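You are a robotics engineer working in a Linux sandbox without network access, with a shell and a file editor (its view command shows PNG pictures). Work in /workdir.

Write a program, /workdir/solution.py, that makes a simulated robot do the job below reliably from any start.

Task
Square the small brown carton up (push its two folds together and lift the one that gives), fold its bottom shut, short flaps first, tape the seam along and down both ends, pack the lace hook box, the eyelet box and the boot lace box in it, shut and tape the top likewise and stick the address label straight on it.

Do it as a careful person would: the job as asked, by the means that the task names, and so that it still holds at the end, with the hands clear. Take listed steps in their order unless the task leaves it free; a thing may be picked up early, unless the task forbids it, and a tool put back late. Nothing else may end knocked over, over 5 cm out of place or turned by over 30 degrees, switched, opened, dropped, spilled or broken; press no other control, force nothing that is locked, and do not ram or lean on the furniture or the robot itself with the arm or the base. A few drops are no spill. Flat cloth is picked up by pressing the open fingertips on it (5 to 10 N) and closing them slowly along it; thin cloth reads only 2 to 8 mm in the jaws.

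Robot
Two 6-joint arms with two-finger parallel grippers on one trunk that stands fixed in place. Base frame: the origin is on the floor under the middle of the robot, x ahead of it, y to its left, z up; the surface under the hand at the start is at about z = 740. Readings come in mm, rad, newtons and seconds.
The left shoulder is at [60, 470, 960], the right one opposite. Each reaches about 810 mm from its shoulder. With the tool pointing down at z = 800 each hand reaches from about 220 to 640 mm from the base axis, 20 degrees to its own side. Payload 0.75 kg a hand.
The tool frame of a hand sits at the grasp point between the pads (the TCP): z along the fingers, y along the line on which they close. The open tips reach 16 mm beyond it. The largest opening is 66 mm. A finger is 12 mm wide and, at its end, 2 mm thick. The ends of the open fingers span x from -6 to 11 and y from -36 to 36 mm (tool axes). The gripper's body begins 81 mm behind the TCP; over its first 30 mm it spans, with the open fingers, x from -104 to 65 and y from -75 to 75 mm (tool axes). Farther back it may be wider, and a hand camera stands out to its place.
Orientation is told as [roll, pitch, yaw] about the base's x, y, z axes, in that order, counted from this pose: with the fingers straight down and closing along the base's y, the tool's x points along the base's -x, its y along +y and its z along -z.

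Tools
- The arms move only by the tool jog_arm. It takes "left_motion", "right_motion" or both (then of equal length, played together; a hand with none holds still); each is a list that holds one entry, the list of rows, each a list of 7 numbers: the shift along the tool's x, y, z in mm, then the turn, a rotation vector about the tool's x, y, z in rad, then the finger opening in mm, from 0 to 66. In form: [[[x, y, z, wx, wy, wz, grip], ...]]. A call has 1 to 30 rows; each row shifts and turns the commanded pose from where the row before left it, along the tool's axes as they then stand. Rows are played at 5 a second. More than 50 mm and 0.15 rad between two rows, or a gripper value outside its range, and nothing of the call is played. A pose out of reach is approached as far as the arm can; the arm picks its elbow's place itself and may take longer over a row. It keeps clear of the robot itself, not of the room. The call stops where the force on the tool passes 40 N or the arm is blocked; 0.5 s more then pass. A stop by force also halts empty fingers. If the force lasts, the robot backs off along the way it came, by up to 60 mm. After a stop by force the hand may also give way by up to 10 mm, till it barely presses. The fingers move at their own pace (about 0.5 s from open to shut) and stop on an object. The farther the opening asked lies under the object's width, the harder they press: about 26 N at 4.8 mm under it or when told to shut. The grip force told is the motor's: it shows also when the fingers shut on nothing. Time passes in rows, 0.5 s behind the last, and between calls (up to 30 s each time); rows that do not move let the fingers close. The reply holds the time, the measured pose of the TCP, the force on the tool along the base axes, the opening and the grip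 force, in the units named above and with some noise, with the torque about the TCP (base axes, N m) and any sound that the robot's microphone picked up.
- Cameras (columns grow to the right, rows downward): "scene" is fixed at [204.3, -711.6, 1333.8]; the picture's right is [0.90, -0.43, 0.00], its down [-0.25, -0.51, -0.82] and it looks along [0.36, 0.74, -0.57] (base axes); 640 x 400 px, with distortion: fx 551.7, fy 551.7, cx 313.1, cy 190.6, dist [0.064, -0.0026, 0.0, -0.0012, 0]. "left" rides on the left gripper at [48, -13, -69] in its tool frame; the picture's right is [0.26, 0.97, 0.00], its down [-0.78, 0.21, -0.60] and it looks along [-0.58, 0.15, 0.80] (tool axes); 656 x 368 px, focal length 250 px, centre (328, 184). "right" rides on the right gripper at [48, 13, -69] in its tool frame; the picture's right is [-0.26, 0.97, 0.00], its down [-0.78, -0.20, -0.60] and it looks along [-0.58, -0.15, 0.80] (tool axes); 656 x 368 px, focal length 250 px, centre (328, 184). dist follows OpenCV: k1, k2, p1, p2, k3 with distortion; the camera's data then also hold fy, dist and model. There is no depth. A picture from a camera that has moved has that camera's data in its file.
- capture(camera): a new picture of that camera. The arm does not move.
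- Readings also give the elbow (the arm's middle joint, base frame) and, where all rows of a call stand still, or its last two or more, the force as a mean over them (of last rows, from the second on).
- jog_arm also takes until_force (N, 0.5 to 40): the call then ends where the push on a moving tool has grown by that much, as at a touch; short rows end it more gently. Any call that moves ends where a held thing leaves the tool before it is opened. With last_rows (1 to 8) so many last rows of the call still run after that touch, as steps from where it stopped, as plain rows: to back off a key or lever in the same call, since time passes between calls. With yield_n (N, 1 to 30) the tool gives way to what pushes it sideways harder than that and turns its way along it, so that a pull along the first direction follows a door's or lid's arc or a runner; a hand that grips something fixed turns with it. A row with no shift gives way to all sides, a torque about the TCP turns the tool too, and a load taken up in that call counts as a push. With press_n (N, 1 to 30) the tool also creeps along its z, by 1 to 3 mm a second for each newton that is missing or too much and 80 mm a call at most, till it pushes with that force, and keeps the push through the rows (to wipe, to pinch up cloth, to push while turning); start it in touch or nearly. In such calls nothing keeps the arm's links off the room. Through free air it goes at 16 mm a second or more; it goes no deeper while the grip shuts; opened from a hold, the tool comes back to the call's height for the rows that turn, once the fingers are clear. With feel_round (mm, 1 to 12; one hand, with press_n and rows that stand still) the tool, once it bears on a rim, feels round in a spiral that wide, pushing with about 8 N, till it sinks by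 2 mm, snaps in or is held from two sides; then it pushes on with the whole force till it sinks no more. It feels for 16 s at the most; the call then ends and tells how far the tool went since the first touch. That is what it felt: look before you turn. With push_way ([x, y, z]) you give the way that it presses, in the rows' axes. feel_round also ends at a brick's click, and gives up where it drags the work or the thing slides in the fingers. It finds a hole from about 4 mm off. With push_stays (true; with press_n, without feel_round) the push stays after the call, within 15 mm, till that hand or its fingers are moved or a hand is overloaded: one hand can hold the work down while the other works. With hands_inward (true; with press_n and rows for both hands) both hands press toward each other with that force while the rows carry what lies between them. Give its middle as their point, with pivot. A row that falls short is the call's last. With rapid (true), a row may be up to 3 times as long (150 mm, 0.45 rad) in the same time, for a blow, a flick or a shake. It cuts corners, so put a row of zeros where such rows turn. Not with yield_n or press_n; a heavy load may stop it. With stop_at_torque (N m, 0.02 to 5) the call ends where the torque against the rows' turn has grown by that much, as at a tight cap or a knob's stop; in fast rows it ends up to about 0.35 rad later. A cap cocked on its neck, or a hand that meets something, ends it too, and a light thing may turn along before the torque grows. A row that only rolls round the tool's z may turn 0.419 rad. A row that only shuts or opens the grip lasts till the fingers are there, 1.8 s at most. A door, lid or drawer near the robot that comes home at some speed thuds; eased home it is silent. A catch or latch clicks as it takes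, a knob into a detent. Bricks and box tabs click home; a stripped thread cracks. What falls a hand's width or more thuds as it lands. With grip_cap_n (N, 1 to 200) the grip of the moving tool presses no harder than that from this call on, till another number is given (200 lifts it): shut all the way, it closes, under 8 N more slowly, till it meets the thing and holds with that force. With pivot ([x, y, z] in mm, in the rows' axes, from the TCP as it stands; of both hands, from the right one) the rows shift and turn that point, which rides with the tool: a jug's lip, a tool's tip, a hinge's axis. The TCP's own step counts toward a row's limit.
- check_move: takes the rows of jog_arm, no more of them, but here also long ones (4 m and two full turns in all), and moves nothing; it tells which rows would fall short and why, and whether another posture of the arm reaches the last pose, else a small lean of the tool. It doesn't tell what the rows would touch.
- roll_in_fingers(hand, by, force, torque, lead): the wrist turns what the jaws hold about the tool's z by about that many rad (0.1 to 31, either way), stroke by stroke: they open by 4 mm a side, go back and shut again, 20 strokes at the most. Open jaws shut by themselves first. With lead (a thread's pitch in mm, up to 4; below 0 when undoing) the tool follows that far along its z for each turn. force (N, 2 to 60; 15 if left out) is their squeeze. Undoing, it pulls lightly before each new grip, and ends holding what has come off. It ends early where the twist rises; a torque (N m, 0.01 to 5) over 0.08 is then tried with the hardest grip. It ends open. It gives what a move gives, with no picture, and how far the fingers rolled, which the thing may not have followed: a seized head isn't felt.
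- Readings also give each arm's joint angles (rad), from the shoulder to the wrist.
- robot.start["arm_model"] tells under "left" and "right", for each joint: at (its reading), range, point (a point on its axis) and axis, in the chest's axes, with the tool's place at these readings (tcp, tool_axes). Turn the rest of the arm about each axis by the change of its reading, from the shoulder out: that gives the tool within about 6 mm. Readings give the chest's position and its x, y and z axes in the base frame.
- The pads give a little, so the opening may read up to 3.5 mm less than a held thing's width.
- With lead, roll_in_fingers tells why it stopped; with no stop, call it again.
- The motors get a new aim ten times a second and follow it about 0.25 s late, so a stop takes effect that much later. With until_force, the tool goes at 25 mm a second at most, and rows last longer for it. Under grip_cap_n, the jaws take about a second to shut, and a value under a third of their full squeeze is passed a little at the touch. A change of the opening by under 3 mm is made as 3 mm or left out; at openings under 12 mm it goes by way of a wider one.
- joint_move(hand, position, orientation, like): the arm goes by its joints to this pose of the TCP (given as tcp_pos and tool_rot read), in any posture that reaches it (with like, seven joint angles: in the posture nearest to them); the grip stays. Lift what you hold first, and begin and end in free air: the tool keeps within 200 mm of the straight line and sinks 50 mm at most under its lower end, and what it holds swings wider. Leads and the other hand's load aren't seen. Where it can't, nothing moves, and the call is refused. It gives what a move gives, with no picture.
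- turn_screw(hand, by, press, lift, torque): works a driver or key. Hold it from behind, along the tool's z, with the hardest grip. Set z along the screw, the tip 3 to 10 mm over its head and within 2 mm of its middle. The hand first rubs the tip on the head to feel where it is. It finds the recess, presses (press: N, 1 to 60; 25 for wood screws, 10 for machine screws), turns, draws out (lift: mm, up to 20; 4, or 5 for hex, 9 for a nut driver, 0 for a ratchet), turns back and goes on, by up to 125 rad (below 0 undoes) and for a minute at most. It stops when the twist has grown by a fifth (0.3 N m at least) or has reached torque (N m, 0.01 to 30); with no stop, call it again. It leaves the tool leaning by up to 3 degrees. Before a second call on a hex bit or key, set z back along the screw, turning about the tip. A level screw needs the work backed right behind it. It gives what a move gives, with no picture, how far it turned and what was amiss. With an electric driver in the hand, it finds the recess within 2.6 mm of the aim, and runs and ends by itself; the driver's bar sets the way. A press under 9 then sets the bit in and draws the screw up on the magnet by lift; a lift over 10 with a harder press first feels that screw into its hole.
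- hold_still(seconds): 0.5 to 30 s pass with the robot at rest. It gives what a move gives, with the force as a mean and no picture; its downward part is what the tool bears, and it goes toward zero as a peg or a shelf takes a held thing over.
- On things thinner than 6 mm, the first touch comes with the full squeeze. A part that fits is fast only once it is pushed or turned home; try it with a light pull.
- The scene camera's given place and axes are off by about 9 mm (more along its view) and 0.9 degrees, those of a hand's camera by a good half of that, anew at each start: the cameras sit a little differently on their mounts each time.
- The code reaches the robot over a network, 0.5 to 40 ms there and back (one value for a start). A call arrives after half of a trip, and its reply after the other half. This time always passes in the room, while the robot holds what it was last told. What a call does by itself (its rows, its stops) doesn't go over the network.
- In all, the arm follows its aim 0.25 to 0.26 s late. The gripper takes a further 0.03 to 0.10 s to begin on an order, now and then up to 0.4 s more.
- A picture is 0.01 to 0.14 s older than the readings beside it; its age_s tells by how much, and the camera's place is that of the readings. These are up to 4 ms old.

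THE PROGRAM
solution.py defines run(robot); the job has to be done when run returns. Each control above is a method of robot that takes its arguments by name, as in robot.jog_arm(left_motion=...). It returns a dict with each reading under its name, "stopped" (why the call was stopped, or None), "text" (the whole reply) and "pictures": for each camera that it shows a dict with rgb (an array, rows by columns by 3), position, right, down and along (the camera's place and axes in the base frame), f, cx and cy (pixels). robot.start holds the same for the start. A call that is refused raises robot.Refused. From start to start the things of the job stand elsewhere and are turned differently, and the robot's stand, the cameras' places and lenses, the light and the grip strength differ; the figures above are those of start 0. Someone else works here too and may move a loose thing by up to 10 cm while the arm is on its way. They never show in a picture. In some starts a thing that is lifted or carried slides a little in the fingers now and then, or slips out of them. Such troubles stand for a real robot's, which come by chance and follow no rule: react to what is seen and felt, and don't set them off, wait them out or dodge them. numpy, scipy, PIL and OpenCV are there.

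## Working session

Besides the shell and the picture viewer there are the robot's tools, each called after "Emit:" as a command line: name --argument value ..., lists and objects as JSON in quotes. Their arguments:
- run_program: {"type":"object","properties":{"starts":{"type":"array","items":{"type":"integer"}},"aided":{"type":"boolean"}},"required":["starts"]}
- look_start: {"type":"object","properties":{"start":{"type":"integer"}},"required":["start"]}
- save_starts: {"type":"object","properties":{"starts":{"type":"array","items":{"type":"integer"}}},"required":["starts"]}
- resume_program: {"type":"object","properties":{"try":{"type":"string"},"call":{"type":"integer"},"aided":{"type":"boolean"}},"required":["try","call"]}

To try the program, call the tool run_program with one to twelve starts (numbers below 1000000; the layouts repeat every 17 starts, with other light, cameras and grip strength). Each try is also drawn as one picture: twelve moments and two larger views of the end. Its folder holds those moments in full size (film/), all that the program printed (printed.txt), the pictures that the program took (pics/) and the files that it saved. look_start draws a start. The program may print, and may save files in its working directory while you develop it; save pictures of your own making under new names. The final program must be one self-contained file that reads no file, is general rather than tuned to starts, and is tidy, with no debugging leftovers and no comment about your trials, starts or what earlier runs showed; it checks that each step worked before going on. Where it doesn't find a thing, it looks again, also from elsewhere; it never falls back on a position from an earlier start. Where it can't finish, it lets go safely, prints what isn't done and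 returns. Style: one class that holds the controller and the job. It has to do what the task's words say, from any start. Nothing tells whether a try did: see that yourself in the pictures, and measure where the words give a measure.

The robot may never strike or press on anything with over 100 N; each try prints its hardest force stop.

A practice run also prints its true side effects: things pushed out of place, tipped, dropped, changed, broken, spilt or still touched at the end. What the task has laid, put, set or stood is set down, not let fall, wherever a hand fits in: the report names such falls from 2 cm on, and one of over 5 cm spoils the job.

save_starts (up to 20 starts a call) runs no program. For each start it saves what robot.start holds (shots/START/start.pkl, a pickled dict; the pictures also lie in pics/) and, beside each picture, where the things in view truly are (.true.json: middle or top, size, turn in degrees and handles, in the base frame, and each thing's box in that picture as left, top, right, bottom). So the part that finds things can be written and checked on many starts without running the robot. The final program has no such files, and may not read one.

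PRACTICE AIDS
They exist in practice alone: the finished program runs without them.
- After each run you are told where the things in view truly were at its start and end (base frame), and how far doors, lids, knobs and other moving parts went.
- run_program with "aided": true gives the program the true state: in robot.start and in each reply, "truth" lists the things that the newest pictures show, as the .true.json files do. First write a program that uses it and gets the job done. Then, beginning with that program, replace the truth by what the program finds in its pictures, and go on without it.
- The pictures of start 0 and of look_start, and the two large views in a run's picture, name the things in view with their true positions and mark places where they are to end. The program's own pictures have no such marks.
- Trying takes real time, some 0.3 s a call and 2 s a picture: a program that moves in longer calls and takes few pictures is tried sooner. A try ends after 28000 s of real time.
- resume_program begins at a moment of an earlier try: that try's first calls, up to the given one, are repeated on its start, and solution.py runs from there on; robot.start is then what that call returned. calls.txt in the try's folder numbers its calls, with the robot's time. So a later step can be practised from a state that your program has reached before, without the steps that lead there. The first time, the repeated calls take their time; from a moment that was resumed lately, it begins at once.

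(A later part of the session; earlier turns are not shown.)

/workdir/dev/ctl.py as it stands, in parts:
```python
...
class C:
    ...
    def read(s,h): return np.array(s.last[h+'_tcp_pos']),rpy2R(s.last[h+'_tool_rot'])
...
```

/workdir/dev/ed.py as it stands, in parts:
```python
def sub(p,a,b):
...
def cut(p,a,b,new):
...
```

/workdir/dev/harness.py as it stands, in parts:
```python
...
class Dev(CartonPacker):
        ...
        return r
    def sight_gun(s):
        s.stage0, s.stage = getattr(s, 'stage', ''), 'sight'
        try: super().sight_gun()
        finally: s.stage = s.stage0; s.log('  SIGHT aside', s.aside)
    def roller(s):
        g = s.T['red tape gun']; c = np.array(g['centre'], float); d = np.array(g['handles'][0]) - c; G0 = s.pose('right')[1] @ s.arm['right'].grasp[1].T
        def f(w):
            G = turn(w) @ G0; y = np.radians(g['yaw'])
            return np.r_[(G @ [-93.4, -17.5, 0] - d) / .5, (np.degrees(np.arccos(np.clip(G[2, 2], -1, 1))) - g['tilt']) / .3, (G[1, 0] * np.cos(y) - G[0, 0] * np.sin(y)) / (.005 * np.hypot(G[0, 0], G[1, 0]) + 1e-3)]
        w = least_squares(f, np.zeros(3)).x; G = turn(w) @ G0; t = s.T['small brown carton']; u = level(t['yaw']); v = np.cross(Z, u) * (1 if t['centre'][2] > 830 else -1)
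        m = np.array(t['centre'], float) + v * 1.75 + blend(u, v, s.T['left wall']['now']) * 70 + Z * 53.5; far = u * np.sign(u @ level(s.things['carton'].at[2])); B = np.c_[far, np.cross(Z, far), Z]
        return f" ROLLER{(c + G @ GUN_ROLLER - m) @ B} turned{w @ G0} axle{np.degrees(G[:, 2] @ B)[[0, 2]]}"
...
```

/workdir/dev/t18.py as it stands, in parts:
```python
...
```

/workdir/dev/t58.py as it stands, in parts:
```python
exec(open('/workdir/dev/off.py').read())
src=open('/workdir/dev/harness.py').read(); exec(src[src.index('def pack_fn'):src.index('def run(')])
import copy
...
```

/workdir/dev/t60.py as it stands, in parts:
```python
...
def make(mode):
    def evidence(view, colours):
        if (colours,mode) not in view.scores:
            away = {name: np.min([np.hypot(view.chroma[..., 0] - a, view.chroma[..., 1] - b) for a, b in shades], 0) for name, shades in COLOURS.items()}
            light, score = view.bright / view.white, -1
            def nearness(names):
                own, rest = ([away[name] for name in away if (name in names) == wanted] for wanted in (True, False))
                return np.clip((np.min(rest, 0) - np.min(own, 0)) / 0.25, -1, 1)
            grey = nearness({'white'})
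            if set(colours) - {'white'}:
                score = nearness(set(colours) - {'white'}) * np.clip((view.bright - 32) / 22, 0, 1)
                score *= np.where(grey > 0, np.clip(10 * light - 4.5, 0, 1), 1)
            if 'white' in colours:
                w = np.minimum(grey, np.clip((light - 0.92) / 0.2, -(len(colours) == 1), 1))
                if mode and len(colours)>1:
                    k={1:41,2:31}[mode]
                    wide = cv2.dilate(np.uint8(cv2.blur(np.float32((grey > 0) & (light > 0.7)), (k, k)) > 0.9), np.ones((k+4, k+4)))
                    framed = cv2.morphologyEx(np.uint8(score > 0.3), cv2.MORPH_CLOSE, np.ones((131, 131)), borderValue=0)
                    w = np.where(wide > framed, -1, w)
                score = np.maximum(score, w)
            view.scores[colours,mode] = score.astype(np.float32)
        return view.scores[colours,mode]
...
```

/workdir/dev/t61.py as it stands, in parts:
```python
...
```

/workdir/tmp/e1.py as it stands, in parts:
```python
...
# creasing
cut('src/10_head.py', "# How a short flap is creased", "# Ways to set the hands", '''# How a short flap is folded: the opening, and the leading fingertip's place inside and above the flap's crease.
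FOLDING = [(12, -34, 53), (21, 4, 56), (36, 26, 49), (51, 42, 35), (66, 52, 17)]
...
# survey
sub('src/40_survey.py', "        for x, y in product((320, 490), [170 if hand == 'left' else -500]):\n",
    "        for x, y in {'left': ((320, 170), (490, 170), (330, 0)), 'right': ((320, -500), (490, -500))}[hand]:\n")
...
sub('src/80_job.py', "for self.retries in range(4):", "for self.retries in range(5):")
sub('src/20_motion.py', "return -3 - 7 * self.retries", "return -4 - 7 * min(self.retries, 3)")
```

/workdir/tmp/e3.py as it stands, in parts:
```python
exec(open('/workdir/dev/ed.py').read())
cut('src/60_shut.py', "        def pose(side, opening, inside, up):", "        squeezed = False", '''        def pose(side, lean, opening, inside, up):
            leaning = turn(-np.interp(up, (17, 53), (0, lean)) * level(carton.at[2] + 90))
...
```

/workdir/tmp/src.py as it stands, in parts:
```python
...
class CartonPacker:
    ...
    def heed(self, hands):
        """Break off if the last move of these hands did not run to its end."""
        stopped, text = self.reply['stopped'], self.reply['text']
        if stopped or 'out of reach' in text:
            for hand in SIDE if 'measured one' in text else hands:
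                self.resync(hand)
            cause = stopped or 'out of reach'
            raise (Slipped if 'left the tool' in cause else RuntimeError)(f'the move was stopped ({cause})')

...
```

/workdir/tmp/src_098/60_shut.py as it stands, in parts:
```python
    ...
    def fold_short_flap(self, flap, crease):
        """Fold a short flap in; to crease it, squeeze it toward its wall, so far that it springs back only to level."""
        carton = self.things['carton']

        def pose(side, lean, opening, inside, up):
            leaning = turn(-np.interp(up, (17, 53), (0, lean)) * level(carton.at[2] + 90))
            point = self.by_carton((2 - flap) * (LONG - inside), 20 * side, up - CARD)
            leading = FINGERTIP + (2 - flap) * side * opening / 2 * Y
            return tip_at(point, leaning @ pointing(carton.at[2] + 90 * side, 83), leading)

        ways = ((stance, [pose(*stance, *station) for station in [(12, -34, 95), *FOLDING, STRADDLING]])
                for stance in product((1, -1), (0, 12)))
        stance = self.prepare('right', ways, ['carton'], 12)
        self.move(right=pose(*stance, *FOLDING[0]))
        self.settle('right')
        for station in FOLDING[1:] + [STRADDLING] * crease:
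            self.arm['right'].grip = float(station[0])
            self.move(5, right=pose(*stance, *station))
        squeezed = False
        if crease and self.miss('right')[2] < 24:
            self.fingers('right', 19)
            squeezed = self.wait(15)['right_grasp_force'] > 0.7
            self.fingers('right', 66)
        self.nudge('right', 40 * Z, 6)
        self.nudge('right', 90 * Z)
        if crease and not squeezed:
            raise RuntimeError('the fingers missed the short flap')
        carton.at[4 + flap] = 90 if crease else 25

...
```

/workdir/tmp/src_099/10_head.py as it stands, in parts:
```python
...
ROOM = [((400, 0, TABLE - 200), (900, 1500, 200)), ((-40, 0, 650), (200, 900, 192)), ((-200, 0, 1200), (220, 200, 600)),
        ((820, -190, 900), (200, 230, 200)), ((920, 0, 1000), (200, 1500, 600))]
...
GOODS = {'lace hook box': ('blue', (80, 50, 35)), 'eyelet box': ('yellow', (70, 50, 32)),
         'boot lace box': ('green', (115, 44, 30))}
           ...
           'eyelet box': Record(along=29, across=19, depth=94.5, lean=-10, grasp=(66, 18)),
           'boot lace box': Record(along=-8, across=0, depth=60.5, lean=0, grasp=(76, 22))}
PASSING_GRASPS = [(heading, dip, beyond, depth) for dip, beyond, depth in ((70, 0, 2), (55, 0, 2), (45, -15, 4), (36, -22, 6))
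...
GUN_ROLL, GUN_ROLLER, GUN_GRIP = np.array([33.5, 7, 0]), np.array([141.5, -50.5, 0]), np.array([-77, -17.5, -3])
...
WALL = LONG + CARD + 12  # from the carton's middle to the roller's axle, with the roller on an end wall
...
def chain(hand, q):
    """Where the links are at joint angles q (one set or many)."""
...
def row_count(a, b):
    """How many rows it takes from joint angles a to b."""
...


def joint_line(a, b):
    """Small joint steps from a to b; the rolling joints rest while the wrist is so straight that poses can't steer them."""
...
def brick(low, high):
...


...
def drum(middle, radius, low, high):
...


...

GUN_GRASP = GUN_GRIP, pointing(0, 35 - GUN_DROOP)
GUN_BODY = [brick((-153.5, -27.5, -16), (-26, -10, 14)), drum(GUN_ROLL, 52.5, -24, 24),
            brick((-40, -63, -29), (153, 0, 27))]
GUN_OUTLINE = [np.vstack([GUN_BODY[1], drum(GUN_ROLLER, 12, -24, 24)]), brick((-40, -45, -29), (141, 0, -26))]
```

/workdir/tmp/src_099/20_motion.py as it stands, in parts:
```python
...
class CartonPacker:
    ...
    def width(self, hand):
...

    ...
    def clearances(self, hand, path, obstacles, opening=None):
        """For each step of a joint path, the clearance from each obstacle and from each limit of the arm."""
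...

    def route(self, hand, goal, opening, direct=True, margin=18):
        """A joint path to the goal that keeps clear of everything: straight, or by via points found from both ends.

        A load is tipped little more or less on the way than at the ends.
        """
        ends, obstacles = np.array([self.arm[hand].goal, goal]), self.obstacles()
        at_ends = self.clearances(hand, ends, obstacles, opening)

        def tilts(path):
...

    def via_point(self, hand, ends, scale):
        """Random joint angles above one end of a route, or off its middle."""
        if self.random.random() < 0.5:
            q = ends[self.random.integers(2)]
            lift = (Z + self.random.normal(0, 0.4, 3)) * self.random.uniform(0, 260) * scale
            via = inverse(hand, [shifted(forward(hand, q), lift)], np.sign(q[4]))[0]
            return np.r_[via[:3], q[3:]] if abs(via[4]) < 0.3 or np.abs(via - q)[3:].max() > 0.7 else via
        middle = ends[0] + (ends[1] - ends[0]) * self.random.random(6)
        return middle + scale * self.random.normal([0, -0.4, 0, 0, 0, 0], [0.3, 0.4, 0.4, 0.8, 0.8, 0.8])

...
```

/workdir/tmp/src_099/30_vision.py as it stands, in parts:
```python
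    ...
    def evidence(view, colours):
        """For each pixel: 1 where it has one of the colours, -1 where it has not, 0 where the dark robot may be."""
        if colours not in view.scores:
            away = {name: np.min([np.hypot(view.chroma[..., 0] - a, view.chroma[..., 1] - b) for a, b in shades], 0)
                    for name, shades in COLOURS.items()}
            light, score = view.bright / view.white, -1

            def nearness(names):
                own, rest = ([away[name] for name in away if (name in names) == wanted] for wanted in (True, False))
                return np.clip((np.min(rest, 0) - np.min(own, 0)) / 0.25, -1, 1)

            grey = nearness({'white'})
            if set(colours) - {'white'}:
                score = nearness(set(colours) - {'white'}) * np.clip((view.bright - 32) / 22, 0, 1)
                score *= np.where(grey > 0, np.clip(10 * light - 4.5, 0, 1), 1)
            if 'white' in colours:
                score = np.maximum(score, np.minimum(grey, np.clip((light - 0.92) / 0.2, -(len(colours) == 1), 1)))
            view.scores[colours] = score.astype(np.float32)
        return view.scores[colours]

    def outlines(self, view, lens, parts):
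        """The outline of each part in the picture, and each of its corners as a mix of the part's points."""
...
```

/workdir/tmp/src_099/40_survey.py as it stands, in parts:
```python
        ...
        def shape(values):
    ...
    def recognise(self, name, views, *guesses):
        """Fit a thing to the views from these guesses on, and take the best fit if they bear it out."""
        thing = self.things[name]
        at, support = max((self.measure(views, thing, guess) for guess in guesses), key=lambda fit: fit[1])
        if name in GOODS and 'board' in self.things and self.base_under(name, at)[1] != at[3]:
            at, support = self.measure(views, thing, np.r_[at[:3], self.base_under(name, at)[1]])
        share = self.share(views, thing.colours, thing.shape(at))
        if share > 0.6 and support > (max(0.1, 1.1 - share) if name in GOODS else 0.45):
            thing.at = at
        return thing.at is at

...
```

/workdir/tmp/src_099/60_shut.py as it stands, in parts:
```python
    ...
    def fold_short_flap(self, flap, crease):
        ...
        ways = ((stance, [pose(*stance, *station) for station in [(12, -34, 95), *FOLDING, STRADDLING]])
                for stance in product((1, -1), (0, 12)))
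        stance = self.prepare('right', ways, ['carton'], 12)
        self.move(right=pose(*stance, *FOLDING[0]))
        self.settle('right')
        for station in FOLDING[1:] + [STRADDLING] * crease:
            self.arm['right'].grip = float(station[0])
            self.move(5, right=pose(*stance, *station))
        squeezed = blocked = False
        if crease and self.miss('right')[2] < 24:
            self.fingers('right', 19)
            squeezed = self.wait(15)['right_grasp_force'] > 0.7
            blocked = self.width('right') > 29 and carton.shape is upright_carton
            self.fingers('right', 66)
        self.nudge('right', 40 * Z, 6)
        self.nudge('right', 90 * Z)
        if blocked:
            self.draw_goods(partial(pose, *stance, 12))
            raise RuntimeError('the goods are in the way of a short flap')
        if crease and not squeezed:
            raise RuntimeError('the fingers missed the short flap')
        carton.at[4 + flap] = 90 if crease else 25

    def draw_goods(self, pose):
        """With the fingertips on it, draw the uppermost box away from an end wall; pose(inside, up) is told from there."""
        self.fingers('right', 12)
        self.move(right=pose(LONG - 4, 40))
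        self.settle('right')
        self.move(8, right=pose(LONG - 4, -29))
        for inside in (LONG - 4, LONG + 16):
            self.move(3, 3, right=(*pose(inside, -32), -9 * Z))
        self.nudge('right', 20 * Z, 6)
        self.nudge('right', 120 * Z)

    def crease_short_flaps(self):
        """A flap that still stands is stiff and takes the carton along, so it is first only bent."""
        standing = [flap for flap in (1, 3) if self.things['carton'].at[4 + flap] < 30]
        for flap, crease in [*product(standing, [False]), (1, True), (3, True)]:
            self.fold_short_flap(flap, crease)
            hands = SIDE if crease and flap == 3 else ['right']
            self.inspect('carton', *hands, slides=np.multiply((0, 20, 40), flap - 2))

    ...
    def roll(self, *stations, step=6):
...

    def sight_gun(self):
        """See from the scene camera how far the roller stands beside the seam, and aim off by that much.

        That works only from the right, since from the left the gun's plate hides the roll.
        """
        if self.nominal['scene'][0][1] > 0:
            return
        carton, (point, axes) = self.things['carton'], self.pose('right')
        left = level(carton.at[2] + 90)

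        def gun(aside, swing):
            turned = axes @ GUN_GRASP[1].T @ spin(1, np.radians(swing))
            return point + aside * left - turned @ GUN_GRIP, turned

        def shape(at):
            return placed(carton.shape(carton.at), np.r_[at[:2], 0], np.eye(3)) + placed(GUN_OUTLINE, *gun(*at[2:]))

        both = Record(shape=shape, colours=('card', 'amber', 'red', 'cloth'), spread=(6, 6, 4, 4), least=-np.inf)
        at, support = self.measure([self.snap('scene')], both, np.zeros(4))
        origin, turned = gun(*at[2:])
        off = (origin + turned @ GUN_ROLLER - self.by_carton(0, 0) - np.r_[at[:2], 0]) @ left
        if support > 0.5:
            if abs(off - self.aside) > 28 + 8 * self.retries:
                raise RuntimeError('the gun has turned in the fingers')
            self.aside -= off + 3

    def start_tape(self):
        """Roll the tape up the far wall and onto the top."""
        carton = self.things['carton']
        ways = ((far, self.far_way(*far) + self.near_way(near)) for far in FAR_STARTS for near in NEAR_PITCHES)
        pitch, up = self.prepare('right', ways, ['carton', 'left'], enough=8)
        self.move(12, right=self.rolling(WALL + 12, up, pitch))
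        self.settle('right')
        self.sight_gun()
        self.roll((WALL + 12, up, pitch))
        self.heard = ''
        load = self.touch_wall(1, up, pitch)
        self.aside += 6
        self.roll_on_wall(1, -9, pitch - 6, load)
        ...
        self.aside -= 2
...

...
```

```bash
cd /workdir; python3 - <<'E'
s=open('dev/t60.py').read()
s=s.replace("framed = cv2.morphologyEx(np.uint8(score > 0.3), cv2.MORPH_CLOSE, np.ones((131, 131)), borderValue=0)","framed = cv2.morphologyEx(np.uint8(np.pad(score > 0.3, 70)), cv2.MORPH_CLOSE, np.ones((131, 131)))[70:-70, 70:-70]")
open('dev/t60.py','w').write(s)
E
(timeout 560 python3 dev/t60.py 099 > tmp/g99.txt & timeout 560 python3 dev/t60.py 098 > tmp/g98.txt; wait); python3 dev/t61.py tmp/g98.txt tmp/g99.txt | head -30; grep '^207 boot' tmp/g99.txt | head -3
```

```text
0 acc 313 of 325 acc&bad 25 rej&good 4 med e 1.77 share multi pct [0.72 0.78 0.82] single [0.71 0.81 0.93]
1 acc 311 of 325 acc&bad 6 rej&good 5 med e 1.74 share multi pct [0.63 0.75 0.81] single [0.72 0.81 0.93]
2 acc 308 of 325 acc&bad 5 rej&good 9 med e 1.77 share multi pct [0.56 0.67 0.81] single [0.63 0.79 0.93]
188 boot 92           z783 y -175 t  5   | 4 2 0.86 0.88 | 1 -2 0.91 0.86 | 1 -2 0.92 0.80
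189 boot 97           z783 y -172 t  3   | 10 -1 0.44 0.76 | 10 -1 0.44 0.76 | 9 -3 0.52 0.76
190 boot 32,33,34     z749 y  293 t  0   | 2 -1 0.89 0.83 | 1 -1 0.63 0.56 | 1 -1 0.62 0.54
190 boot 120          z740 y   -1 t  0   | 12 -0 1.00 0.97 | 12 -0 1.00 0.97 | 12 -0 1.00 0.97
204 eyel 155          z740 y  -22 t  0   | 12 -0 1.00 0.94 | 12 0 1.00 0.94 | 17 0 0.80 0.94
206 boot 88           z749 y  302 t  0   | 16 -1 0.63 0.93 | 4 -1 0.97 0.93 | 4 -1 0.97 0.93
207 boot 27,28,29,26  z749 y  293 t  0  |   3.8   2.0   0.3 0.81 0.83 |   3.4   2.2   0.3 0.70 0.68 |   3.4   2.1   0.2 0.68 0.70
207 boot 87           z749 y  293 t  0  |  23.8  -0.9  -0.0 0.98 0.92 |   2.7  -0.2   0.2 1.00 0.93 |   2.7  -0.2   0.2 0.99 0.93
207 boot 88           z749 y  293 t  0  |  41.4  -1.1   0.1 0.97 0.92 |   3.5   0.0   0.2 1.00 0.92 |   3.5   0.1   0.2 1.00 0.92
```

```bash
cd /workdir; python3 - <<'E'
exec(open('/workdir/dev/ed.py').read())
# vision
sub('src/30_vision.py',"""            if 'white' in colours:
                score = np.maximum(score, np.minimum(grey, np.clip((light - 0.92) / 0.2, -(len(colours) == 1), 1)))
""","""            if 'white' in colours:
                white = np.minimum(grey, np.clip((light - 0.92) / 0.2, -(len(colours) == 1), 1))
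                if len(colours) == 2:
                    white[open_ground((grey > 0) & (light > 0.7), score > 0.3)] = -1
                score = np.maximum(score, white)
""")
sub('src/10_head.py',"""GUN_GRASP = GUN_GRIP""","""def open_ground(pale, coloured):
    \"\"\"The wide pale areas of a picture that no colour frames, and so cannot be the print on a box.\"\"\"
    wide = cv2.dilate(np.uint8(cv2.blur(np.float32(pale), (41, 41)) > 0.9), np.ones((45, 45)))
    return wide > cv2.morphologyEx(np.uint8(np.pad(coloured, 70)), cv2.MORPH_CLOSE, np.ones((131, 131)))[70:-70, 70:-70]


GUN_GRASP = GUN_GRIP""")
sub('src/40_survey.py',"""        if share > 0.6 and support > (max(0.1, 1.1 - share) if name in GOODS else 0.45):""",
"""        if share > 0.52 and support > max(0.1, 1.12 - share) if name in GOODS else share > 0.6 and support > 0.45:""")
# gun sighting, drawing goods
sub('src/10_head.py',"GUN_OUTLINE = [np.vstack([GUN_BODY[1], drum(GUN_ROLLER, 12, -24, 24)]), brick((-40, -45, -29), (141, 0, -26))]\n","")
cut('src/60_shut.py',"    def sight_gun(self):","    def start_tape(self):","")
sub('src/60_shut.py',"""        self.sight_gun()
        self.roll((WALL + 12, up, pitch))
""","")
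cut('dev/harness.py',"    def sight_gun(s):","    def roller(s):","")
cut('src/60_shut.py',"    def draw_goods(self","    def crease_short_flaps","")
sub('src/60_shut.py',"""        if blocked:
            self.draw_goods(partial(pose, *stance, 12))
            raise RuntimeError('the goods are in the way of a short flap')
""","")
sub('src/60_shut.py',"""            blocked = self.width('right') > 29 and carton.shape is upright_carton
""","")
sub('src/60_shut.py',"squeezed = blocked = False","squeezed = False")
sub('src/10_head.py',"Record(along=-8, across=0","Record(along=-6, across=0")
# routes
cut('src/20_motion.py',"    def route(self","    def via_point","""    def route(self, hand, goal, opening, direct=True):
        \"\"\"A joint path to the goal that keeps clear of everything: straight, or by via points found from both ends.

        A load stays over the table and is tipped little more than at the ends. The demands ease as the search goes on.
        \"\"\"
        arm, obstacles, margin = self.arm[hand], self.obstacles(), 36
        ends = np.array([arm.goal, goal])
        at_ends = self.clearances(hand, ends, obstacles, opening)
        is_thing = np.isin(np.arange(at_ends.shape[1]), range(len(ROOM), len(obstacles.boxes[0])))

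        def carried_well(path):
            links, slack = chain(hand, np.vstack([ends, path])), 0.36 - 0.015 * min(margin, 18)
            tilts, ahead = links.axes[:, 2] @ arm.grasp[1][2], links.tcp[:, 0]
            return (0.75 * tilts[:2].min() - slack < tilts.min() and tilts.max() < tilts[:2].max() + 3 * slack
                    and (margin < 20 or ahead.min() > min(self.edge + 130, ahead[:2].min() - 8)))

        def free(a, b):
            path = joint_line(a, b)
            if arm.held and not carried_well(path) or np.abs(np.diff(np.r_[a[3], path[:, 3]])) @ (np.abs(path[:, 4]) < 0.2) > 0.1:
                return False
            wanted = np.where(is_thing, margin, min(margin, 18))
            growth = row_count(path[:, None], ends)[..., None] * np.maximum(1, wanted / 6 - 2)
            return (self.clearances(hand, path, obstacles, opening) >= np.minimum(wanted, (at_ends - 1 + growth).min(1))).all()

        def length(vias):
            return sum(row_count(a, b) + 10 * (a[4] * b[4] < 0) for a, b in zip(vias, vias[1:]))

        def extended(tree, via):
            nearest = sorted(tree, key=lambda vias: length(vias) + 1.5 * length([vias[-1], via]))[:3]
            return next(([*vias, via] for vias in nearest if free(vias[-1], via)), None)

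        trees, found = [[[end]] for end in ends], [ends] if direct and free(*ends) else []
        for attempt in range(0 if found else 1000):
            margin = np.interp(attempt, (0, 160, 1000), (36, 18, 5.5))
            via = self.via_point(hand, ends, min(1.0, 0.3 + attempt / 150))
            if abs(via[4]) > 0.3 and free(via, via):
                head, tail = grown = [extended(tree, via) for tree in trees]
                for tree, vias in zip(trees, grown):
                    tree += [vias] if vias else []
                found += [head + tail[-2::-1]] if head and tail else []
            if found and attempt > 70:
                break
        if not found:
            raise RuntimeError(f'there is no free way for the {hand} arm')
        vias = min(found, key=length)
        return np.vstack([joint_line(a, b) for a, b in zip(vias, vias[1:])])

""")
E
time python3 dev/t58.py | tail -25 | cut -c1-90; sed -n 1,60p dev/t6.py
```

```text
0 30 q4 min 61 room 46.0 12 tcp zmin 1014.0 xmin 284.0
1 29 q4 min 38 room 41.0 12 tcp zmin 1070.0 xmin 284.0
2 29 q4 min 18 room 43.0 3 tcp zmin 1058.0 xmin 284.0
3 29 q4 min 61 room 37.0 12 tcp zmin 1027.0 xmin 284.0
4 27 q4 min 61 room 33.0 3 tcp zmin 1008.0 xmin 284.0
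5 32 q4 min 61 room 44.0 12 tcp zmin 987.0 xmin 267.0
6 29 q4 min 60 room 53.0 12 tcp zmin 1016.0 xmin 284.0
7 29 q4 min 61 room 50.0 12 tcp zmin 1044.0 xmin 271.0
8 29 q4 min 61 room 37.0 12 tcp zmin 998.0 xmin 284.0
9 30 q4 min 50 room 64.0 12 tcp zmin 1110.0 xmin 284.0
10 28 q4 min 61 room 43.0 12 tcp zmin 1039.0 xmin 284.0
11 30 q4 min 61 room 60.0 12 tcp zmin 1037.0 xmin 278.0
12 30 q4 min 61 room 42.0 12 tcp zmin 982.0 xmin 273.0
13 30 q4 min 33 room 61.0 31 tcp zmin 1079.0 xmin 279.0
14 32 q4 min 61 room 72.0 12 tcp zmin 1021.0 xmin 258.0
15 29 q4 min 38 room 37.0 12 tcp zmin 1032.0 xmin 283.0
16 34 q4 min 43 room 33.0 12 tcp zmin 905.0 xmin 245.0
17 28 q4 min 56 room 36.0 12 tcp zmin 1070.0 xmin 284.0
18 32 q4 min 47 room 33.0 31 tcp zmin 1004.0 xmin 229.0
19 32 q4 min 52 room 43.0 12 tcp zmin 962.0 xmin 257.0
20 31 q4 min 61 room 56.0 12 tcp zmin 988.0 xmin 282.0
21 30 q4 min 61 room 44.0 12 tcp zmin 1120.0 xmin 279.0
22 31 q4 min 55 room 54.0 12 tcp zmin 999.0 xmin 275.0
23 29 q4 min 43 room 35.0 12 tcp zmin 1022.0 xmin 278.0
24 31 q4 min 57 room 30.0 12 tcp zmin 992.0 xmin 274.0
exec(open('/workdir/dev/mock.py').read())
for i in map(int,sys.argv[1:]) if sys.argv[1:] else range(17):
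    s=Mock(i); t=time.time(); c=s.things['carton']; a0=c.at.copy()
    try:
        s.push_board(); s.square_up(); s.rooms.append(f'drag{(c.at-a0)[:2].round()}')
        s.stand_up(); s.start_short_flaps(); s.crease_short_flaps(); s.shift_carton(BOTTOM_SPOT); s.rooms.append(f"B{(s.things['carton'].at[:3]-BOTTOM_SPOT).round()}"); s.shut_and_tape(); s.turn_over(); s.rooms.append(f"U{(s.things['carton'].at[:3]).round()}"); s.shift_carton(TOP_SPOT); s.rooms.append(f"T{(s.things['carton'].at[:3]-TOP_SPOT).round()}")
        for n in GOODS: s.pack(n)
        s.crease_short_flaps(); s.shut_and_tape(); s.stick_label(); r='ok'
    except Exception as e:
        r=str(e)+' @'+'>'.join(f.name for f in traceback.extract_tb(e.__traceback__)[1:4]) if isinstance(e,RuntimeError) else traceback.format_exc()[-700:]
    print(i,r,*s.rooms,f"{s.reply['time']:.0f}s cpu{time.time()-t:.0f}",flush=True)
real	0m9.521s
user	0m9.147s
sys	0m0.533s
```

```bash
cd /workdir; grep -n "TROUBLE\|=====" runs/099_start208/log.txt | cut -c1-200; cat dev/sg.sh; python3 dev/t18.py 099 | cut -c1-260 | head -40
```

```text
1:[0 0s] ===== survey
13:[80 207s] ===== room
15:[81 208s] ===== square
52:[130 333s] ===== stand
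73:[156 379s] ===== short
85:[177 430s] ===== crease1
125:[225 547s] ===== shift1
147:[252 589s] ===== tape1
208:[318 700s] TROUBLE tape1 the tape did not stick @shut_and_tape>start_tape>touch_wall>roll_on_wall
227:[352 772s] ===== tape1
286:[408 874s] TROUBLE tape1 the right arm cannot reach its place @shut_and_tape>finish_tape>round_near_edge>roll>move
298:[440 938s] ===== tape1
331:[493 1043s] TROUBLE tape1 the tape gun does not stay in its place @shut_and_tape>fetch_gun>reach_for
337:[512 1083s] ===== tape1
370:[564 1187s] TROUBLE tape1 the tape gun does not stay in its place @shut_and_tape>fetch_gun>reach_for
376:[583 1228s] ===== tape1
407:[633 1326s] TROUBLE tape1 the tape gun does not stay in its place @shut_and_tape>fetch_gun>reach_for
#!/bin/bash
# sg.sh RUN from to : log lines of calls from..to, short
awk -v a=$2 -v b=$3 '{n=substr($1,2)+0; if(n>=a&&n<=b) print}' /workdir/runs/$1/log.txt | grep -v "\.settle\|SAVED" | sed "s/'leftB': 90, //; s/'frontB': 90, //; s/'backB': 90, //; s/'rightB': 90,* *//; s/tilt 90 //; s/  */ /g; s/'//g; s/\[ /[/g; s/\. / /g; s/\.\]/]/g" | cut -c1-${W:-220}
199 323 d0
199 324 d0 [-0 d0] r 1/-45 r -4/-11 r rrr rr r r [-2 d-1] -3/-15 -3/-17 r -3/-16 r -7/-43 S thudthud
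200 312 d2
200 313 d3 [4 d2] r -1/-44 r rr -6/-12 r rrr rr r r [-11 d0] -11/-16 r -10/-18 r -9/-45 S
200 680 d0
200 681 d1 [-7 d0] r 15/-44 r 15/-10 r rrr r r rr [12 d0] 11/-20 r 9/-20 r 6/-50 S
201 262 d1
201 263 d0 [-6 d1] r -6/-46 rr -12/-15 r rrr r rr r [-4 d-1] r -4/-29 r -5/-58 S
201 645 d1
201 646 d0 [-4 d0] r -2/-46 r 1/-11 r rrr r r rr [-7 d-1] r -9/-18 r -10/-48 S
202 282 d1
202 283 d1 [4 d2] r 4/-42 r -2/-10 r rrr r rr r [2 d-0] 2/-28 r 4/-29 r 4/-58 S
202 659 d3
202 660 d3 [14 d3] r 15/-37 r 14/-1 r rrr r rr r [6 d1] 8/-22 8/-24 r 9/-23 r 8/-53 SrSrS
203 374 d2
203 375 d1 [1 d1] r 2/-43 r 0/-12 r rrr r rr r [1 d-0] 2/-21 2/-22 r 1/-22 r r -1/-50 S
203 714 d0
203 715 d-1 [-4 d-0] r -3/-44 r -0/-9 r rrr r r rr [-2 d-2] -3/-21 -4/-20 r -4/-19 r -10/-51 S
204 282 d0
204 283 d1 [-4 d0] -3/-48 -5/-44 -4/-45 -2/-43 r -6/-45 !the right arm cannot S
204 360 d1
204 361 d2 [1 d1] -2/-45 r -3/-41 r -6/-13 r rrr r rr r [-3 d1] -3/-22 r -3/-23 r -7/-52 S
205 314 d-0
205 315 d0 [-4 d0] r -3/-42 r r -9/-8 r rrr rr r r [-4 d-0] r -4/-15 r -6/-44 S
206 291 d1
206 292 d6 [11 d5] 13/-50 r 15/-47 r 7/-18 r rr rr r r [-3 d4] 0/-30 r 0/-32 r 0/-57 S
206 707 d2
206 708 d3 [0 d2] r 3/-38 r 6/-1 r rr rr r r [4 d2] 3/-17 3/-18 r 3/-18 r 1/-46 S
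207 293 d-1
207 294 d-0 [2 d0] 0/-55 -1/-52 r 1/-52 r -2/-23 r r rr r rr [10 d3] 18/-22 18/-24 17/-23 18/-23 r 15/-22 r 13/-48 S
207 795 d0
207 796 d0 [2 d2] r -6/-50 r -6/-16 r rr rr r rr [-23 d-2] -20/-16 -19/-16 -19/-14 -19/-15 -19/-16 -22/-16 -21/-38 -9/-40 -14/-16 -10/-38 -34/-40 -40/-16 -36/-39 -51/-40 -59/-17 -54/-39 8/-39 r 2/-16 r 2/-48 S
208 285 d0
208 286 d2 [3 d2] 9/-60 7/-55 7/-56 7/-56 -2/-56 -1/-56 -0/-61 11/-60 16/-65 17/-67 -10/-67 -7/-67 -11/-70 -26/-68 -22/-69 -22/-73 37/-69 42/-72 39/-75 11/-75 11/-72 10/-78 22/-78 24/-74 24/-80 -2/-80 1/-76 !the tape did not stic
208 383 d1
208 384 d1 [1 d1] r 3/-50 r -8/-18 r rr rr r rr !the right arm cannot S thudthud !the tape gun does not !the tape gun does not !the tape gun does not
209 260 d-1
209 261 d2 [2 d1] r 1/-42 r -9/-8 r rr rr r r [3 d1] r 2/-19 r 5/-45 S
209 629 d-2
209 630 d-2 [-10 d-1] r -1/-49 r 6/-16 r rrr rr r rr [7 d1] 10/-24 r 9/-23 r 8/-49 S
```

```bash
cd /workdir; W=250 dev/sg.sh 099_start208 276 292; echo ...;  W=250 dev/sg.sh 099_start208 317 356 | grep -v "^\[3[23][0-9].*choose"; echo ...; W=250 dev/sg.sh 099_start208 403 425
```

```text
[276 634s] .fetch_gun:1549 L tip[340.1 -224.5 917.6] m[0.9 0.9 2.5] F[0 -1 25] R tip[349.8 -583.4 764.3] m[1.3 -1.8 -1.5] F[-4 4 7] TRUE [376.2 -195 861 ] -147.0 W 87.2 {leftB: 92, backT: 3, rightB: 92}
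[280 637s] .fetch_gun:1551 L tip[340.2 -224.5 917.6] m[1 0.9 2.5] F[0 -1 24] R tip[353.2 -580.9 756.2] m[1 -0.9 2.4] F[-4 3 7] 
[281 639s] .fetch_gun:1552 L tip[338.9 -224.1 917.7] m[-0.2 1.3 2.6] F[-11 19 21] R tip[373.3 -572.6 755.1] m[0.9 -1.3 1.4] F[-6 2 7] TRUE [376.2 -194 861 ] -147.0 W 87.2 {leftB: 92, backT: 3, rightB: 92}
[282 640s] .fetch_gun:1554 L tip[339 -224.2 917.7] m[-0.1 1.2 2.6] F[-10 18 21] R tip[365.5 -574.8 754.9] m[-0.3 -0.6 1.1] F[3 -2 5] 
[284 643s] .fingers:513 L tip[339.1 -224.3 917.6] m[-0 1.1 2.5] F[-8 14 21] R tip[365.7 -574 753.7] m[-0.1 0.1 -0.1] F[-0 -4 4] w21.6 g33.1 
[285 644s] .fetch_gun:1562 L tip[339.2 -224.4 917.7] m[0.1 1 2.6] F[-7 13 22] R tip[568.6 -521.1 796.6] m[1 2.1 0.6] F[4 -3 -18] w21.6 g32.6 ROLLER[-22.2 -375.2 -116.5] turned[-0.3 0 0.3] axle[0 57.3] 
[286 648s] .fetch_gun:1563 L tip[339.4 -224.6 917.7] m[0.2 0.8 2.6] F[-5 10 22] R tip[539.1 -613.9 822.4] m[2.3 0.9 1.7] F[2 1 -14] w21.6 g32.9 ROLLER[-92.3 -428.4 -92.7] turned[-0.2 2 0 ] axle[-30.4 11.9] 
[286 648s] choose right (78, -45) room 8 [27 13 67 31 79 78] 0.1s
[289 663s] .start_tape:1662 L tip[339.9 -225.1 917.6] m[0.7 0.3 2.5] F[-1 4 22] R tip[492.8 -131.4 869.4] m[1.9 -0.3 -0.1] F[-19 -11 -14] w21.8 g33.0 ROLLER[126.1 3 -54.2] turned[-1.2 2.4 -0.6] axle[1.5 -1.8] 
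[290 664s] SIGHT aside -6
[291 665s] .start_tape:1665 L tip[339.9 -225.1 917.6] m[0.7 0.3 2.5] F[-2 4 24] R tip[489.8 -130.6 869.3] m[-1.1 0.4 -0.2] F[-14 -8 -10] w21.6 g32.3 ROLLER[123.5 5.2 -55 ] turned[-2.1 2.5 -0.7] axle[2.5 -2.1] 
[292 666s] .roll_on_wall:1620 L tip[339.9 -225.1 917.6] m[0.7 0.3 2.5] F[-1 3 23] R tip[467.5 -144.5 864.6] m[-3.1 -0.3 -4.5] F[13 9 -3] w22.1 g32.9 ROLLER[115.2 8.9 -60.2] turned[2.2 2.5 3.8] axle[-1.7 -3 ] TRUE [376.2 -194 861 ] -147.0 W 87.2 {left
...
[317 699s] .roll_on_wall:1620 L tip[340.2 -225.4 917.7] m[1.1 -0.1 2.6] F[-1 0 23] R tip[486.2 -149.9 865.4] m[-0.8 -0.9 -4.1] F[9 6 -4] w21.6 g32.6 ROLLER[137.2 -2.1 -80.5] turned[0.2 6.1 0.1] axle[-1 -6] 
[318 700s] .roll_on_wall:1620 L tip[340.2 -225.4 917.7] m[1.1 -0.1 2.6] F[0 0 24] R tip[445.6 -176.1 872.6] m[-7.4 -5.2 1.8] F[-12 -5 -13] w23.2 g32.6 ROLLER[116.9 0.9 -76.5] turned[1.2 6.8 7.9] axle[-3.8 -6.9] 
[318 700s] TROUBLE tape1 the tape did not stick @shut_and_tape>start_tape>touch_wall>roll_on_wall
[322 722s] .return_gun:1723 L tip[340.3 -225.4 917.7] m[1.2 -0 2.6] F[0 -0 24] R tip[585 -532 802.5] m[4.6 -4.8 6.5] F[-4 3 6] w21.6 g33.2 ROLLER[26.2 -412.3 -144.5] turned[-0.9 7.8 -0.8] axle[7.1 56.9] TRUE [356.3 -198.7 861 ] -145.0 W 87.2 {leftB: 
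[323 723s] .set_down:502 L tip[340.3 -225.4 917.7] m[1.2 -0 2.6] F[0 0 22] R tip[584.5 -530.8 799.5] m[4.1 -3.6 6.5] F[-3 3 6] w21.6 g32.7 ROLLER[25.6 -412 -143 ] turned[-2.6 7 -1 ] axle[6.8 56.9] 
[327 726s] .set_down:505 L tip[340.3 -225.4 917.7] m[1.2 -0 2.6] F[-0 1 22] R tip[580.6 -526.5 783.9] m[0.2 0.7 -1.1] F[-2 2 5] w21.6 g32.9 ROLLER[25 -406.2 -146.9] turned[0.9 3.7 -1.4] axle[3.5 57.2] 
[328 727s] .set_down:505 L tip[340.3 -225.4 917.7] m[1.2 -0 2.6] F[-1 0 23] R tip[580.2 -526.3 779.7] m[-0.2 0.9 -1.3] F[-3 3 7] w21.6 g33.0 ROLLER[25.1 -406.3 -146.3] turned[1.1 2.5 -1.3] axle[2.3 57.2] 
[329 728s] .set_down:505 L tip[340.3 -225.5 917.7] m[1.2 -0.1 2.6] F[-1 1 23] R tip[580.5 -526.1 776.6] m[0 1.1 -0.4] F[-3 2 8] w21.6 g32.4 ROLLER[25.3 -406.3 -145.7] turned[0.3 1.7 -1.3] axle[1.8 57.3] 
[330 729s] .set_down:505 L tip[340.3 -225.5 917.7] m[1.2 -0.1 2.6] F[0 -0 24] R tip[580.6 -526.4 772.5] m[0.1 0.7 -0.5] F[-4 3 7] w21.6 g33.0 ROLLER[25.7 -405.7 -146 ] turned[-0.4 0.9 -1.1] axle[1.1 57.3] 
[331 730s] .set_down:505 L tip[340.3 -225.5 917.7] m[1.2 -0.1 2.6] F[-0 -0 23] R tip[580.3 -526.6 768.3] m[-0.1 0.5 -0.7] F[-3 3 8] w21.6 g33.4 ROLLER[25.1 -406.7 -145.5] turned[-0.4 -0.2 -1.4] axle[0 57.3] 
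[332 731s] .set_down:505 L tip[340.3 -225.4 917.6] m[1.2 -0 2.5] F[0 0 23] R tip[581.3 -526.3 769.2] m[0.9 0.9 4.2] F[-6 3 14] w21.6 g32.6 ROLLER[25.4 -406.3 -145.2] turned[0.5 -0.1 -1.3] axle[-0.6 57.3] 
[333 732s] .fingers:513 L tip[340.3 -225.5 917.7] m[1.2 -0.1 2.6] F[0 1 22] R tip[378.4 -576 748.7] m[-0.8 1.9 -2.7] F[-2 3 8] 
[334 734s] .return_gun:1727 L tip[340.3 -225.4 917.7] m[1.2 -0 2.6] F[0 -1 23] R tip[368.9 -578.1 762.3] m[-3 2.9 -5.1] F[4 -4 -12] 
[335 735s] .return_gun:1728 L tip[340.3 -225.5 917.6] m[1.2 -0.1 2.5] F[-0 0 24] R tip[367.3 -580.5 833 ] m[-2.7 1.4 -7.4] F[4 -5 -9] 
[337 741s] .fingers:513 L tip[340.3 -225.5 917.7] m[1.2 -0.1 2.6] F[0 1 22] 
[340 751s] .fingers:513 R tip[382.3 -467.5 1100.5] m[1.1 2.5 0.8] F[4 1 -0] TRUE [356.3 -198.7 861 ] -145.0 W 87.2 {backB: 53, leftB: 92, frontB: 53, rightB: 92}
[343 756s] .fingers:513 L tip[381.6 471.1 1099.7] m[0.5 1.1 0.1] F[6 -1 1] 
[352 772s] measure carton [61, 62, 63] from [380.8 -194.8 32.8 85.7 90 90 90 90 ] to [363.9 -198 34.9 88.5 51.9 90 58.7 78.1] sup 0.80 sh 0.98 TRUE [356.3 -198.7 861 ] -145.0 W 87.2 {backB: 53, leftB: 92, frontB: 53, rightB: 92}
[352 772s] ===== tape1
[356 776s] measure tape gun [64, 65] from [430.5 -536.7 23.3 769 ] to [466.9 -520.6 22.9 769 ] sup 0.92 sh 0.96 TRUE [460.0, -523.0, 769.0] 22.0 tilt 0
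[356 776s] choose right ((45, 55), 180) room 59 [8 22 78 40 101 63] 0.0s
...
[403 864s] !! jog_arm [heard: rip, rip] [0.8 -1.9 20.8] [8 4.8 11.8]
[403 864s] .roll_on_top:1616 L tip[328.4 -158.6 918.4] m[-2.1 -1.9 3.3] F[1 -2 21] R tip[380.3 -189.9 919.1] m[0.7 -1.6 -1.9] F[8 5 12] w22.4 g33.2 ROLLER[40.6 -6.9 11.2] turned[-0.1 0.1 5.4] axle[-1.6 0.1] 
[404 867s] !! jog_arm [heard: rip, rip] [0.3 -0.9 19.8] [7.8 4.2 10.2]
[404 867s] .roll_on_top:1616 L tip[328.2 -158.7 918.4] m[-2.4 -2 3.3] F[0 -1 20] R tip[343.2 -214.4 916.9] m[1.1 0.2 -1.5] F[8 4 10] w22.4 g33.2 ROLLER[-4.7 -5.8 9.9] turned[0.6 -0.5 5.3] axle[-2.2 -0 ] 
[405 869s] !! jog_arm [heard: rip] [-1.4 -0.9 19.1] [5.6 5.4 11.6]
[405 869s] .roll_on_top:1616 L tip[328 -158.8 918.4] m[-2.6 -2.1 3.3] F[-1 -1 19] R tip[308 -239 915.6] m[2.6 1.3 0.3] F[6 5 12] w22.7 g32.8 ROLLER[-46.5 -2.8 10.6] turned[0.4 -0.1 5.7] axle[-1.9 0 ] 
[406 872s] !! jog_arm [heard: rip, rip] [1.2 -4.6 21 ] [6.1 4.7 14.3]
[406 872s] .roll_on_top:1616 L tip[327.8 -158.8 918.3] m[-2.7 -2.1 3.2] F[1 -5 21] R tip[270.7 -263.3 913.8] m[2.8 3.4 2.4] F[6 5 14] w22.7 g32.8 ROLLER[-89.7 -2.5 11.3] turned[-1.4 -0.4 6.4] axle[-0.8 1 ] 
[407 873s] .finish_tape:1701 L tip[327.8 -158.8 918.3] m[-2.7 -2.1 3.2] F[0 -4 20] R tip[283.4 -253.2 929.9] m[0.1 2.7 -0.6] F[7 2 2] w21.6 g32.6 ROLLER[-93.9 -2 12.1] turned[-0.2 -0.7 -0.4] axle[-2.1 -0 ] 
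[408 874s] .finish_tape:1702 L tip[327.2 -159.1 918.4] m[-3.3 -2.5 3.3] F[1 -8 27] ROLLER[-93.9 -2 12.1] turned[-0.4 -0.6 -0.7] axle[-2.1 -0 ] 
[408 874s] TROUBLE tape1 the right arm cannot reach its place @shut_and_tape>finish_tape>round_near_edge>roll>move
[409 876s] !! jog_arm [heard: snap] [1.1 -8.7 26 ] [-3.4 5 -13 ]
[410 880s] !! jog_arm [heard: thud, thud, stopped in row 15 (right hand): the held thing left the tool; the commanded pose is now the measured one] [0.8 3 -0.1] [-0.6 -1.5 -2.3]
[411 882s] .fingers:513 L tip[328 -158.8 918.6] m[0.3 0.1 0.2] F[1 1 0] 
[418 899s] .fingers:513 L tip[380.6 469.7 1096.2] m[-0.5 -0.3 -3.5] F[7 2 3] 
```

```bash
cd /workdir; for r in 096 097 098 099; do grep -H TROUBLE runs/${r}_start*/log.txt | sed 's/runs\///; s/\/log.txt:/ /; s/TROUBLE //; s/the move was stopped/STOP/; s/; the commanded.*one//' | cut -c1-175 | awk '{k=$1; c[k]++; if(c[k]<=3) print}'; done; grep -h "out of reach" runs/099_start210/log.txt | cut -c1-400 | head -3
```

```text
096_start153 [746 1615s] push 1 there is no room for the left hand
096_start153 [762 1648s] push 1 there is no room for the left hand
097_start170 [323 726s] tape1 the tape did not stick @shut_and_tape>start_tape>touch_wall>roll_on_wall
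097_start170 [465 998s] turn there is no free place for the carton @turn_over>free_spot
097_start170 [512 1161s] shift2 STOP (stopped in row 8 (right hand): the force on the tool passed its limit at 42 N (the readings are from after the stop)) @shift_carton>carry
097_start171 [494 1038s] pack2 the fingers missed the boot lace box @pack>pass_on>pick
097_start174 [331 714s] tape1 STOP (out of reach) @shut_and_tape>finish_tape>roll_on_wall>press_on>roll
097_start174 [460 943s] tape1 the tape does not run along the seam and down both ends in one piece @shut_and_tape
097_start174 [590 1178s] turn there is no free place for the carton @turn_over>free_spot
097_start175 [456 948s] pack1 the fingers missed the eyelet box @pack>pick
097_start175 [480 1007s] pack1 there is no room for the right hand @pack>pick>reach_for>prepare
097_start175 [503 1060s] pack1 there is no place to pass the eyelet box on @pack>pass_on>passing_place
097_start177 [661 1384s] crease2 the fingers missed the short flap @crease_short_flaps>crease_short_flap
097_start177 [695 1460s] crease2 STOP (stopped in row 2 (right hand): the force on the tool passed its limit at 53 N (the readings are from after the stop)) @crease_short_flap
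097_start177 [725 1525s] crease2 STOP (stopped in row 5 (right hand): the force on the tool passed its limit at 40 N (the readings are from after the stop)) @crease_short_flap
097_start180 [532 1076s] crease2 the fingers missed the short flap @crease_short_flaps>crease_short_flap
097_start180 [585 1207s] crease2 STOP (stopped in row 1 (right hand): the force on the tool passed its limit at 41 N (the readings are from after the stop)) @crease_short_flap
097_start180 [659 1383s] tape2 STOP (stopped in row 9 (left hand): the force on the tool passed its limit at 40 N (the readings are from after the stop)) @shut_and_tape>shut_l
097_start181 [370 833s] tape1 STOP (stopped in row 7 (right hand): the held thing left the tool) @shut_and_tape>fetch_gun
097_start181 [473 1016s] tape1 STOP (out of reach) @shut_and_tape>return_gun>move
097_start181 [625 1314s] pack1 STOP (stopped in row 5 (left hand): the held thing left the tool) @pack>pass_on>pick>nudge>move
097_start182 [397 828s] turn there is no free place for the carton @turn_over>free_spot
097_start182 [692 1394s] tape2 the long flaps are not held shut @shut_and_tape>shut_long_flaps
097_start182 [742 1500s] tape2 STOP (stopped in row 3 (left hand): the force on the tool passed its limit at 40 N (the readings are from after the stop) (hand on the other arm
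097_start183 [448 937s] pack0 the fingers missed the lace hook box @pack>pick
097_start183 [471 981s] pack0 there is no room for the right hand @pack>pick>reach_for>prepare
097_start184 [528 1120s] crease2 the fingers missed the short flap @crease_short_flaps>crease_short_flap
097_start184 [602 1315s] tape2 STOP (stopped in row 9 (left hand): the force on the tool passed its limit at 40 N (the readings are from after the stop)) @shut_and_tape>shut_l
097_start184 [635 1396s] tape2 STOP (stopped in row 9 (left hand): the force on the tool passed its limit at 40 N (the readings are from after the stop)) @shut_and_tape>shut_l
097_start186 [430 870s] pack0 there is no place to pass the lace hook box on @pack>pass_on>passing_place
097_start186 [469 942s] pack0 there is no place to pass the lace hook box on @pack>pass_on>passing_place
097_start186 [490 978s] pack0 there is no place to pass the lace hook box on @pack>pass_on>passing_place
098_start187 [486 1034s] pack1 STOP (stopped in row 5 (right hand): the held thing left the tool) @pack>prepare>travel
098_start187 [734 1508s] tape2 the left arm cannot reach its place @shut_and_tape>finish_tape>move
098_start187 [784 1612s] tape2 there is no room for the left hand @shut_and_tape>shut_long_flaps>face_flaps>prepare
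098_start188 [351 761s] tape1 the tape does not run along the seam and down both ends in one piece @shut_and_tape
098_start188 [781 1520s] tape2 STOP (stopped in row 9 (left hand): the force on the tool passed its limit at 40 N (the readings are from after the stop)) @shut_and_tape>shut_l
098_start188 [814 1590s] tape2 STOP (stopped in row 9 (left hand): the force on the tool passed its limit at 40 N (the readings are from after the stop)) @shut_and_tape>shut_l
098_start189 [467 923s] pack1 STOP (stopped in row 5 (left hand): the held thing left the tool) @pack>pass_on>pick>nudge>move
098_start190 [303 699s] tape1 the gun has turned in the fingers @shut_and_tape>start_tape>sight_gun>sight_gun
098_start190 [362 826s] tape1 STOP (stopped in row 6 (right hand): the held thing left the tool) @shut_and_tape>fetch_gun
098_start190 [560 1197s] pack0 STOP (stopped in row 5 (right hand): the held thing left the tool) @pack>pick>nudge>move
098_start193 [109 276s] square STOP (out of reach) @square_up>open_carton>move
098_start193 [722 1450s] tape2 the gun has turned in the fingers @shut_and_tape>start_tape>sight_gun>sight_gun
098_start193 [794 1596s] tape2 the gun has turned in the fingers @shut_and_tape>start_tape>sight_gun>sight_gun
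098_start197 [608 1248s] tape2 STOP (stopped in row 9 (left hand): the force on the tool passed its limit at 40 N (the readings are from after the stop)) @shut_and_tape>shut_l
098_start197 [639 1321s] tape2 STOP (stopped in row 9 (left hand): the force on the tool passed its limit at 40 N (the readings are from after the stop)) @shut_and_tape>shut_l
098_start197 [686 1425s] tape2 STOP (stopped in row 9 (left hand): the force on the tool passed its limit at 40 N (the readings are from after the stop)) @shut_and_tape>shut_l
098_start198 [360 790s] turn there is no free place for the carton @turn_over>free_spot
099_start199 [569 1177s] pack2 STOP (stopped in row 11 (right hand): the held thing left the tool) @pack>prepare>travel
099_start199 [596 1234s] pack2 there is no place to pass the boot lace box on @pack>pass_on>passing_place
099_start199 [621 1288s] pack2 there is no place to pass the boot lace box on @pack>pass_on>passing_place
099_start201 [466 986s] pack2 STOP (stopped in row 1 (left hand): the force on the tool passed its limit at 40 N (the readings are from after the stop)) @pack>pass_on>pick>set
099_start204 [294 666s] tape1 the right arm cannot reach its place @shut_and_tape>start_tape>touch_wall>roll>move
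099_start204 [521 1089s] pack0 STOP (stopped in row 1 (right hand): the force on the tool passed its limit at 40 N (the readings are from after the stop)) @pack>settle>heed
099_start204 [589 1207s] pack0 STOP (stopped in row 1 (right hand): the force on the tool passed its limit at 40 N (the readings are from after the stop)) @pack>settle>heed
099_start205 [644 1325s] crease2 the goods are in the way of a short flap @crease_short_flaps>fold_short_flap
099_start205 [703 1463s] crease2 the goods are in the way of a short flap @crease_short_flaps>fold_short_flap
099_start205 [761 1599s] crease2 the goods are in the way of a short flap @crease_short_flaps>fold_short_flap
099_start207 [521 1058s] pack2 the boot lace box does not stay in its place @pack>pass_on>pick>reach_for
099_start207 [561 1128s] pack2 the fingers missed the boot lace box @pack>pass_on>pick
099_start207 [599 1196s] pack2 the fingers missed the boot lace box @pack>pass_on>pick
099_start208 [318 700s] tape1 the tape did not stick @shut_and_tape>start_tape>touch_wall>roll_on_wall
099_start208 [408 874s] tape1 the right arm cannot reach its place @shut_and_tape>finish_tape>round_near_edge>roll>move
099_start208 [493 1043s] tape1 the tape gun does not stay in its place @shut_and_tape>fetch_gun>reach_for
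099_start210 [289 690s] tape1 the gun has turned in the fingers @shut_and_tape>start_tape>sight_gun>sight_gun
099_start210 [403 895s] tape1 STOP (out of reach) @shut_and_tape>finish_tape>roll_on_wall>press_on>roll
099_start210 [479 1043s] tape1 the gun has turned in the fingers @shut_and_tape>start_tape>sight_gun>sight_gun
[279 673s]   !! jog_arm ["right hand out of reach, approached as far as the arm can: row 8 (row 8: the arm can't take that pose from this posture; short by 7.0 mm and 0.017 rad)"] [-1.7  2.4 22.5] [  3.7   1.6 -14.5]
[280 674s]   !! jog_arm ["right hand out of reach, approached as far as the arm can: row 1 (row 1: the arm can't take that pose from this posture; short by 17.0 mm and 0.105 rad)"] [-1.4  2.9 22.5] [  4.7   1.3 -10.4]
[403 895s]   !! jog_arm ["right hand out of reach, approached as far as the arm can: row 3 (row 3: the arm would meet the robot's body; short by 2.0 mm and 0.052 rad)", 'heard: rip'] [-0.3 -0.6 22.9] [-0.6 -5.1  2.4]
```

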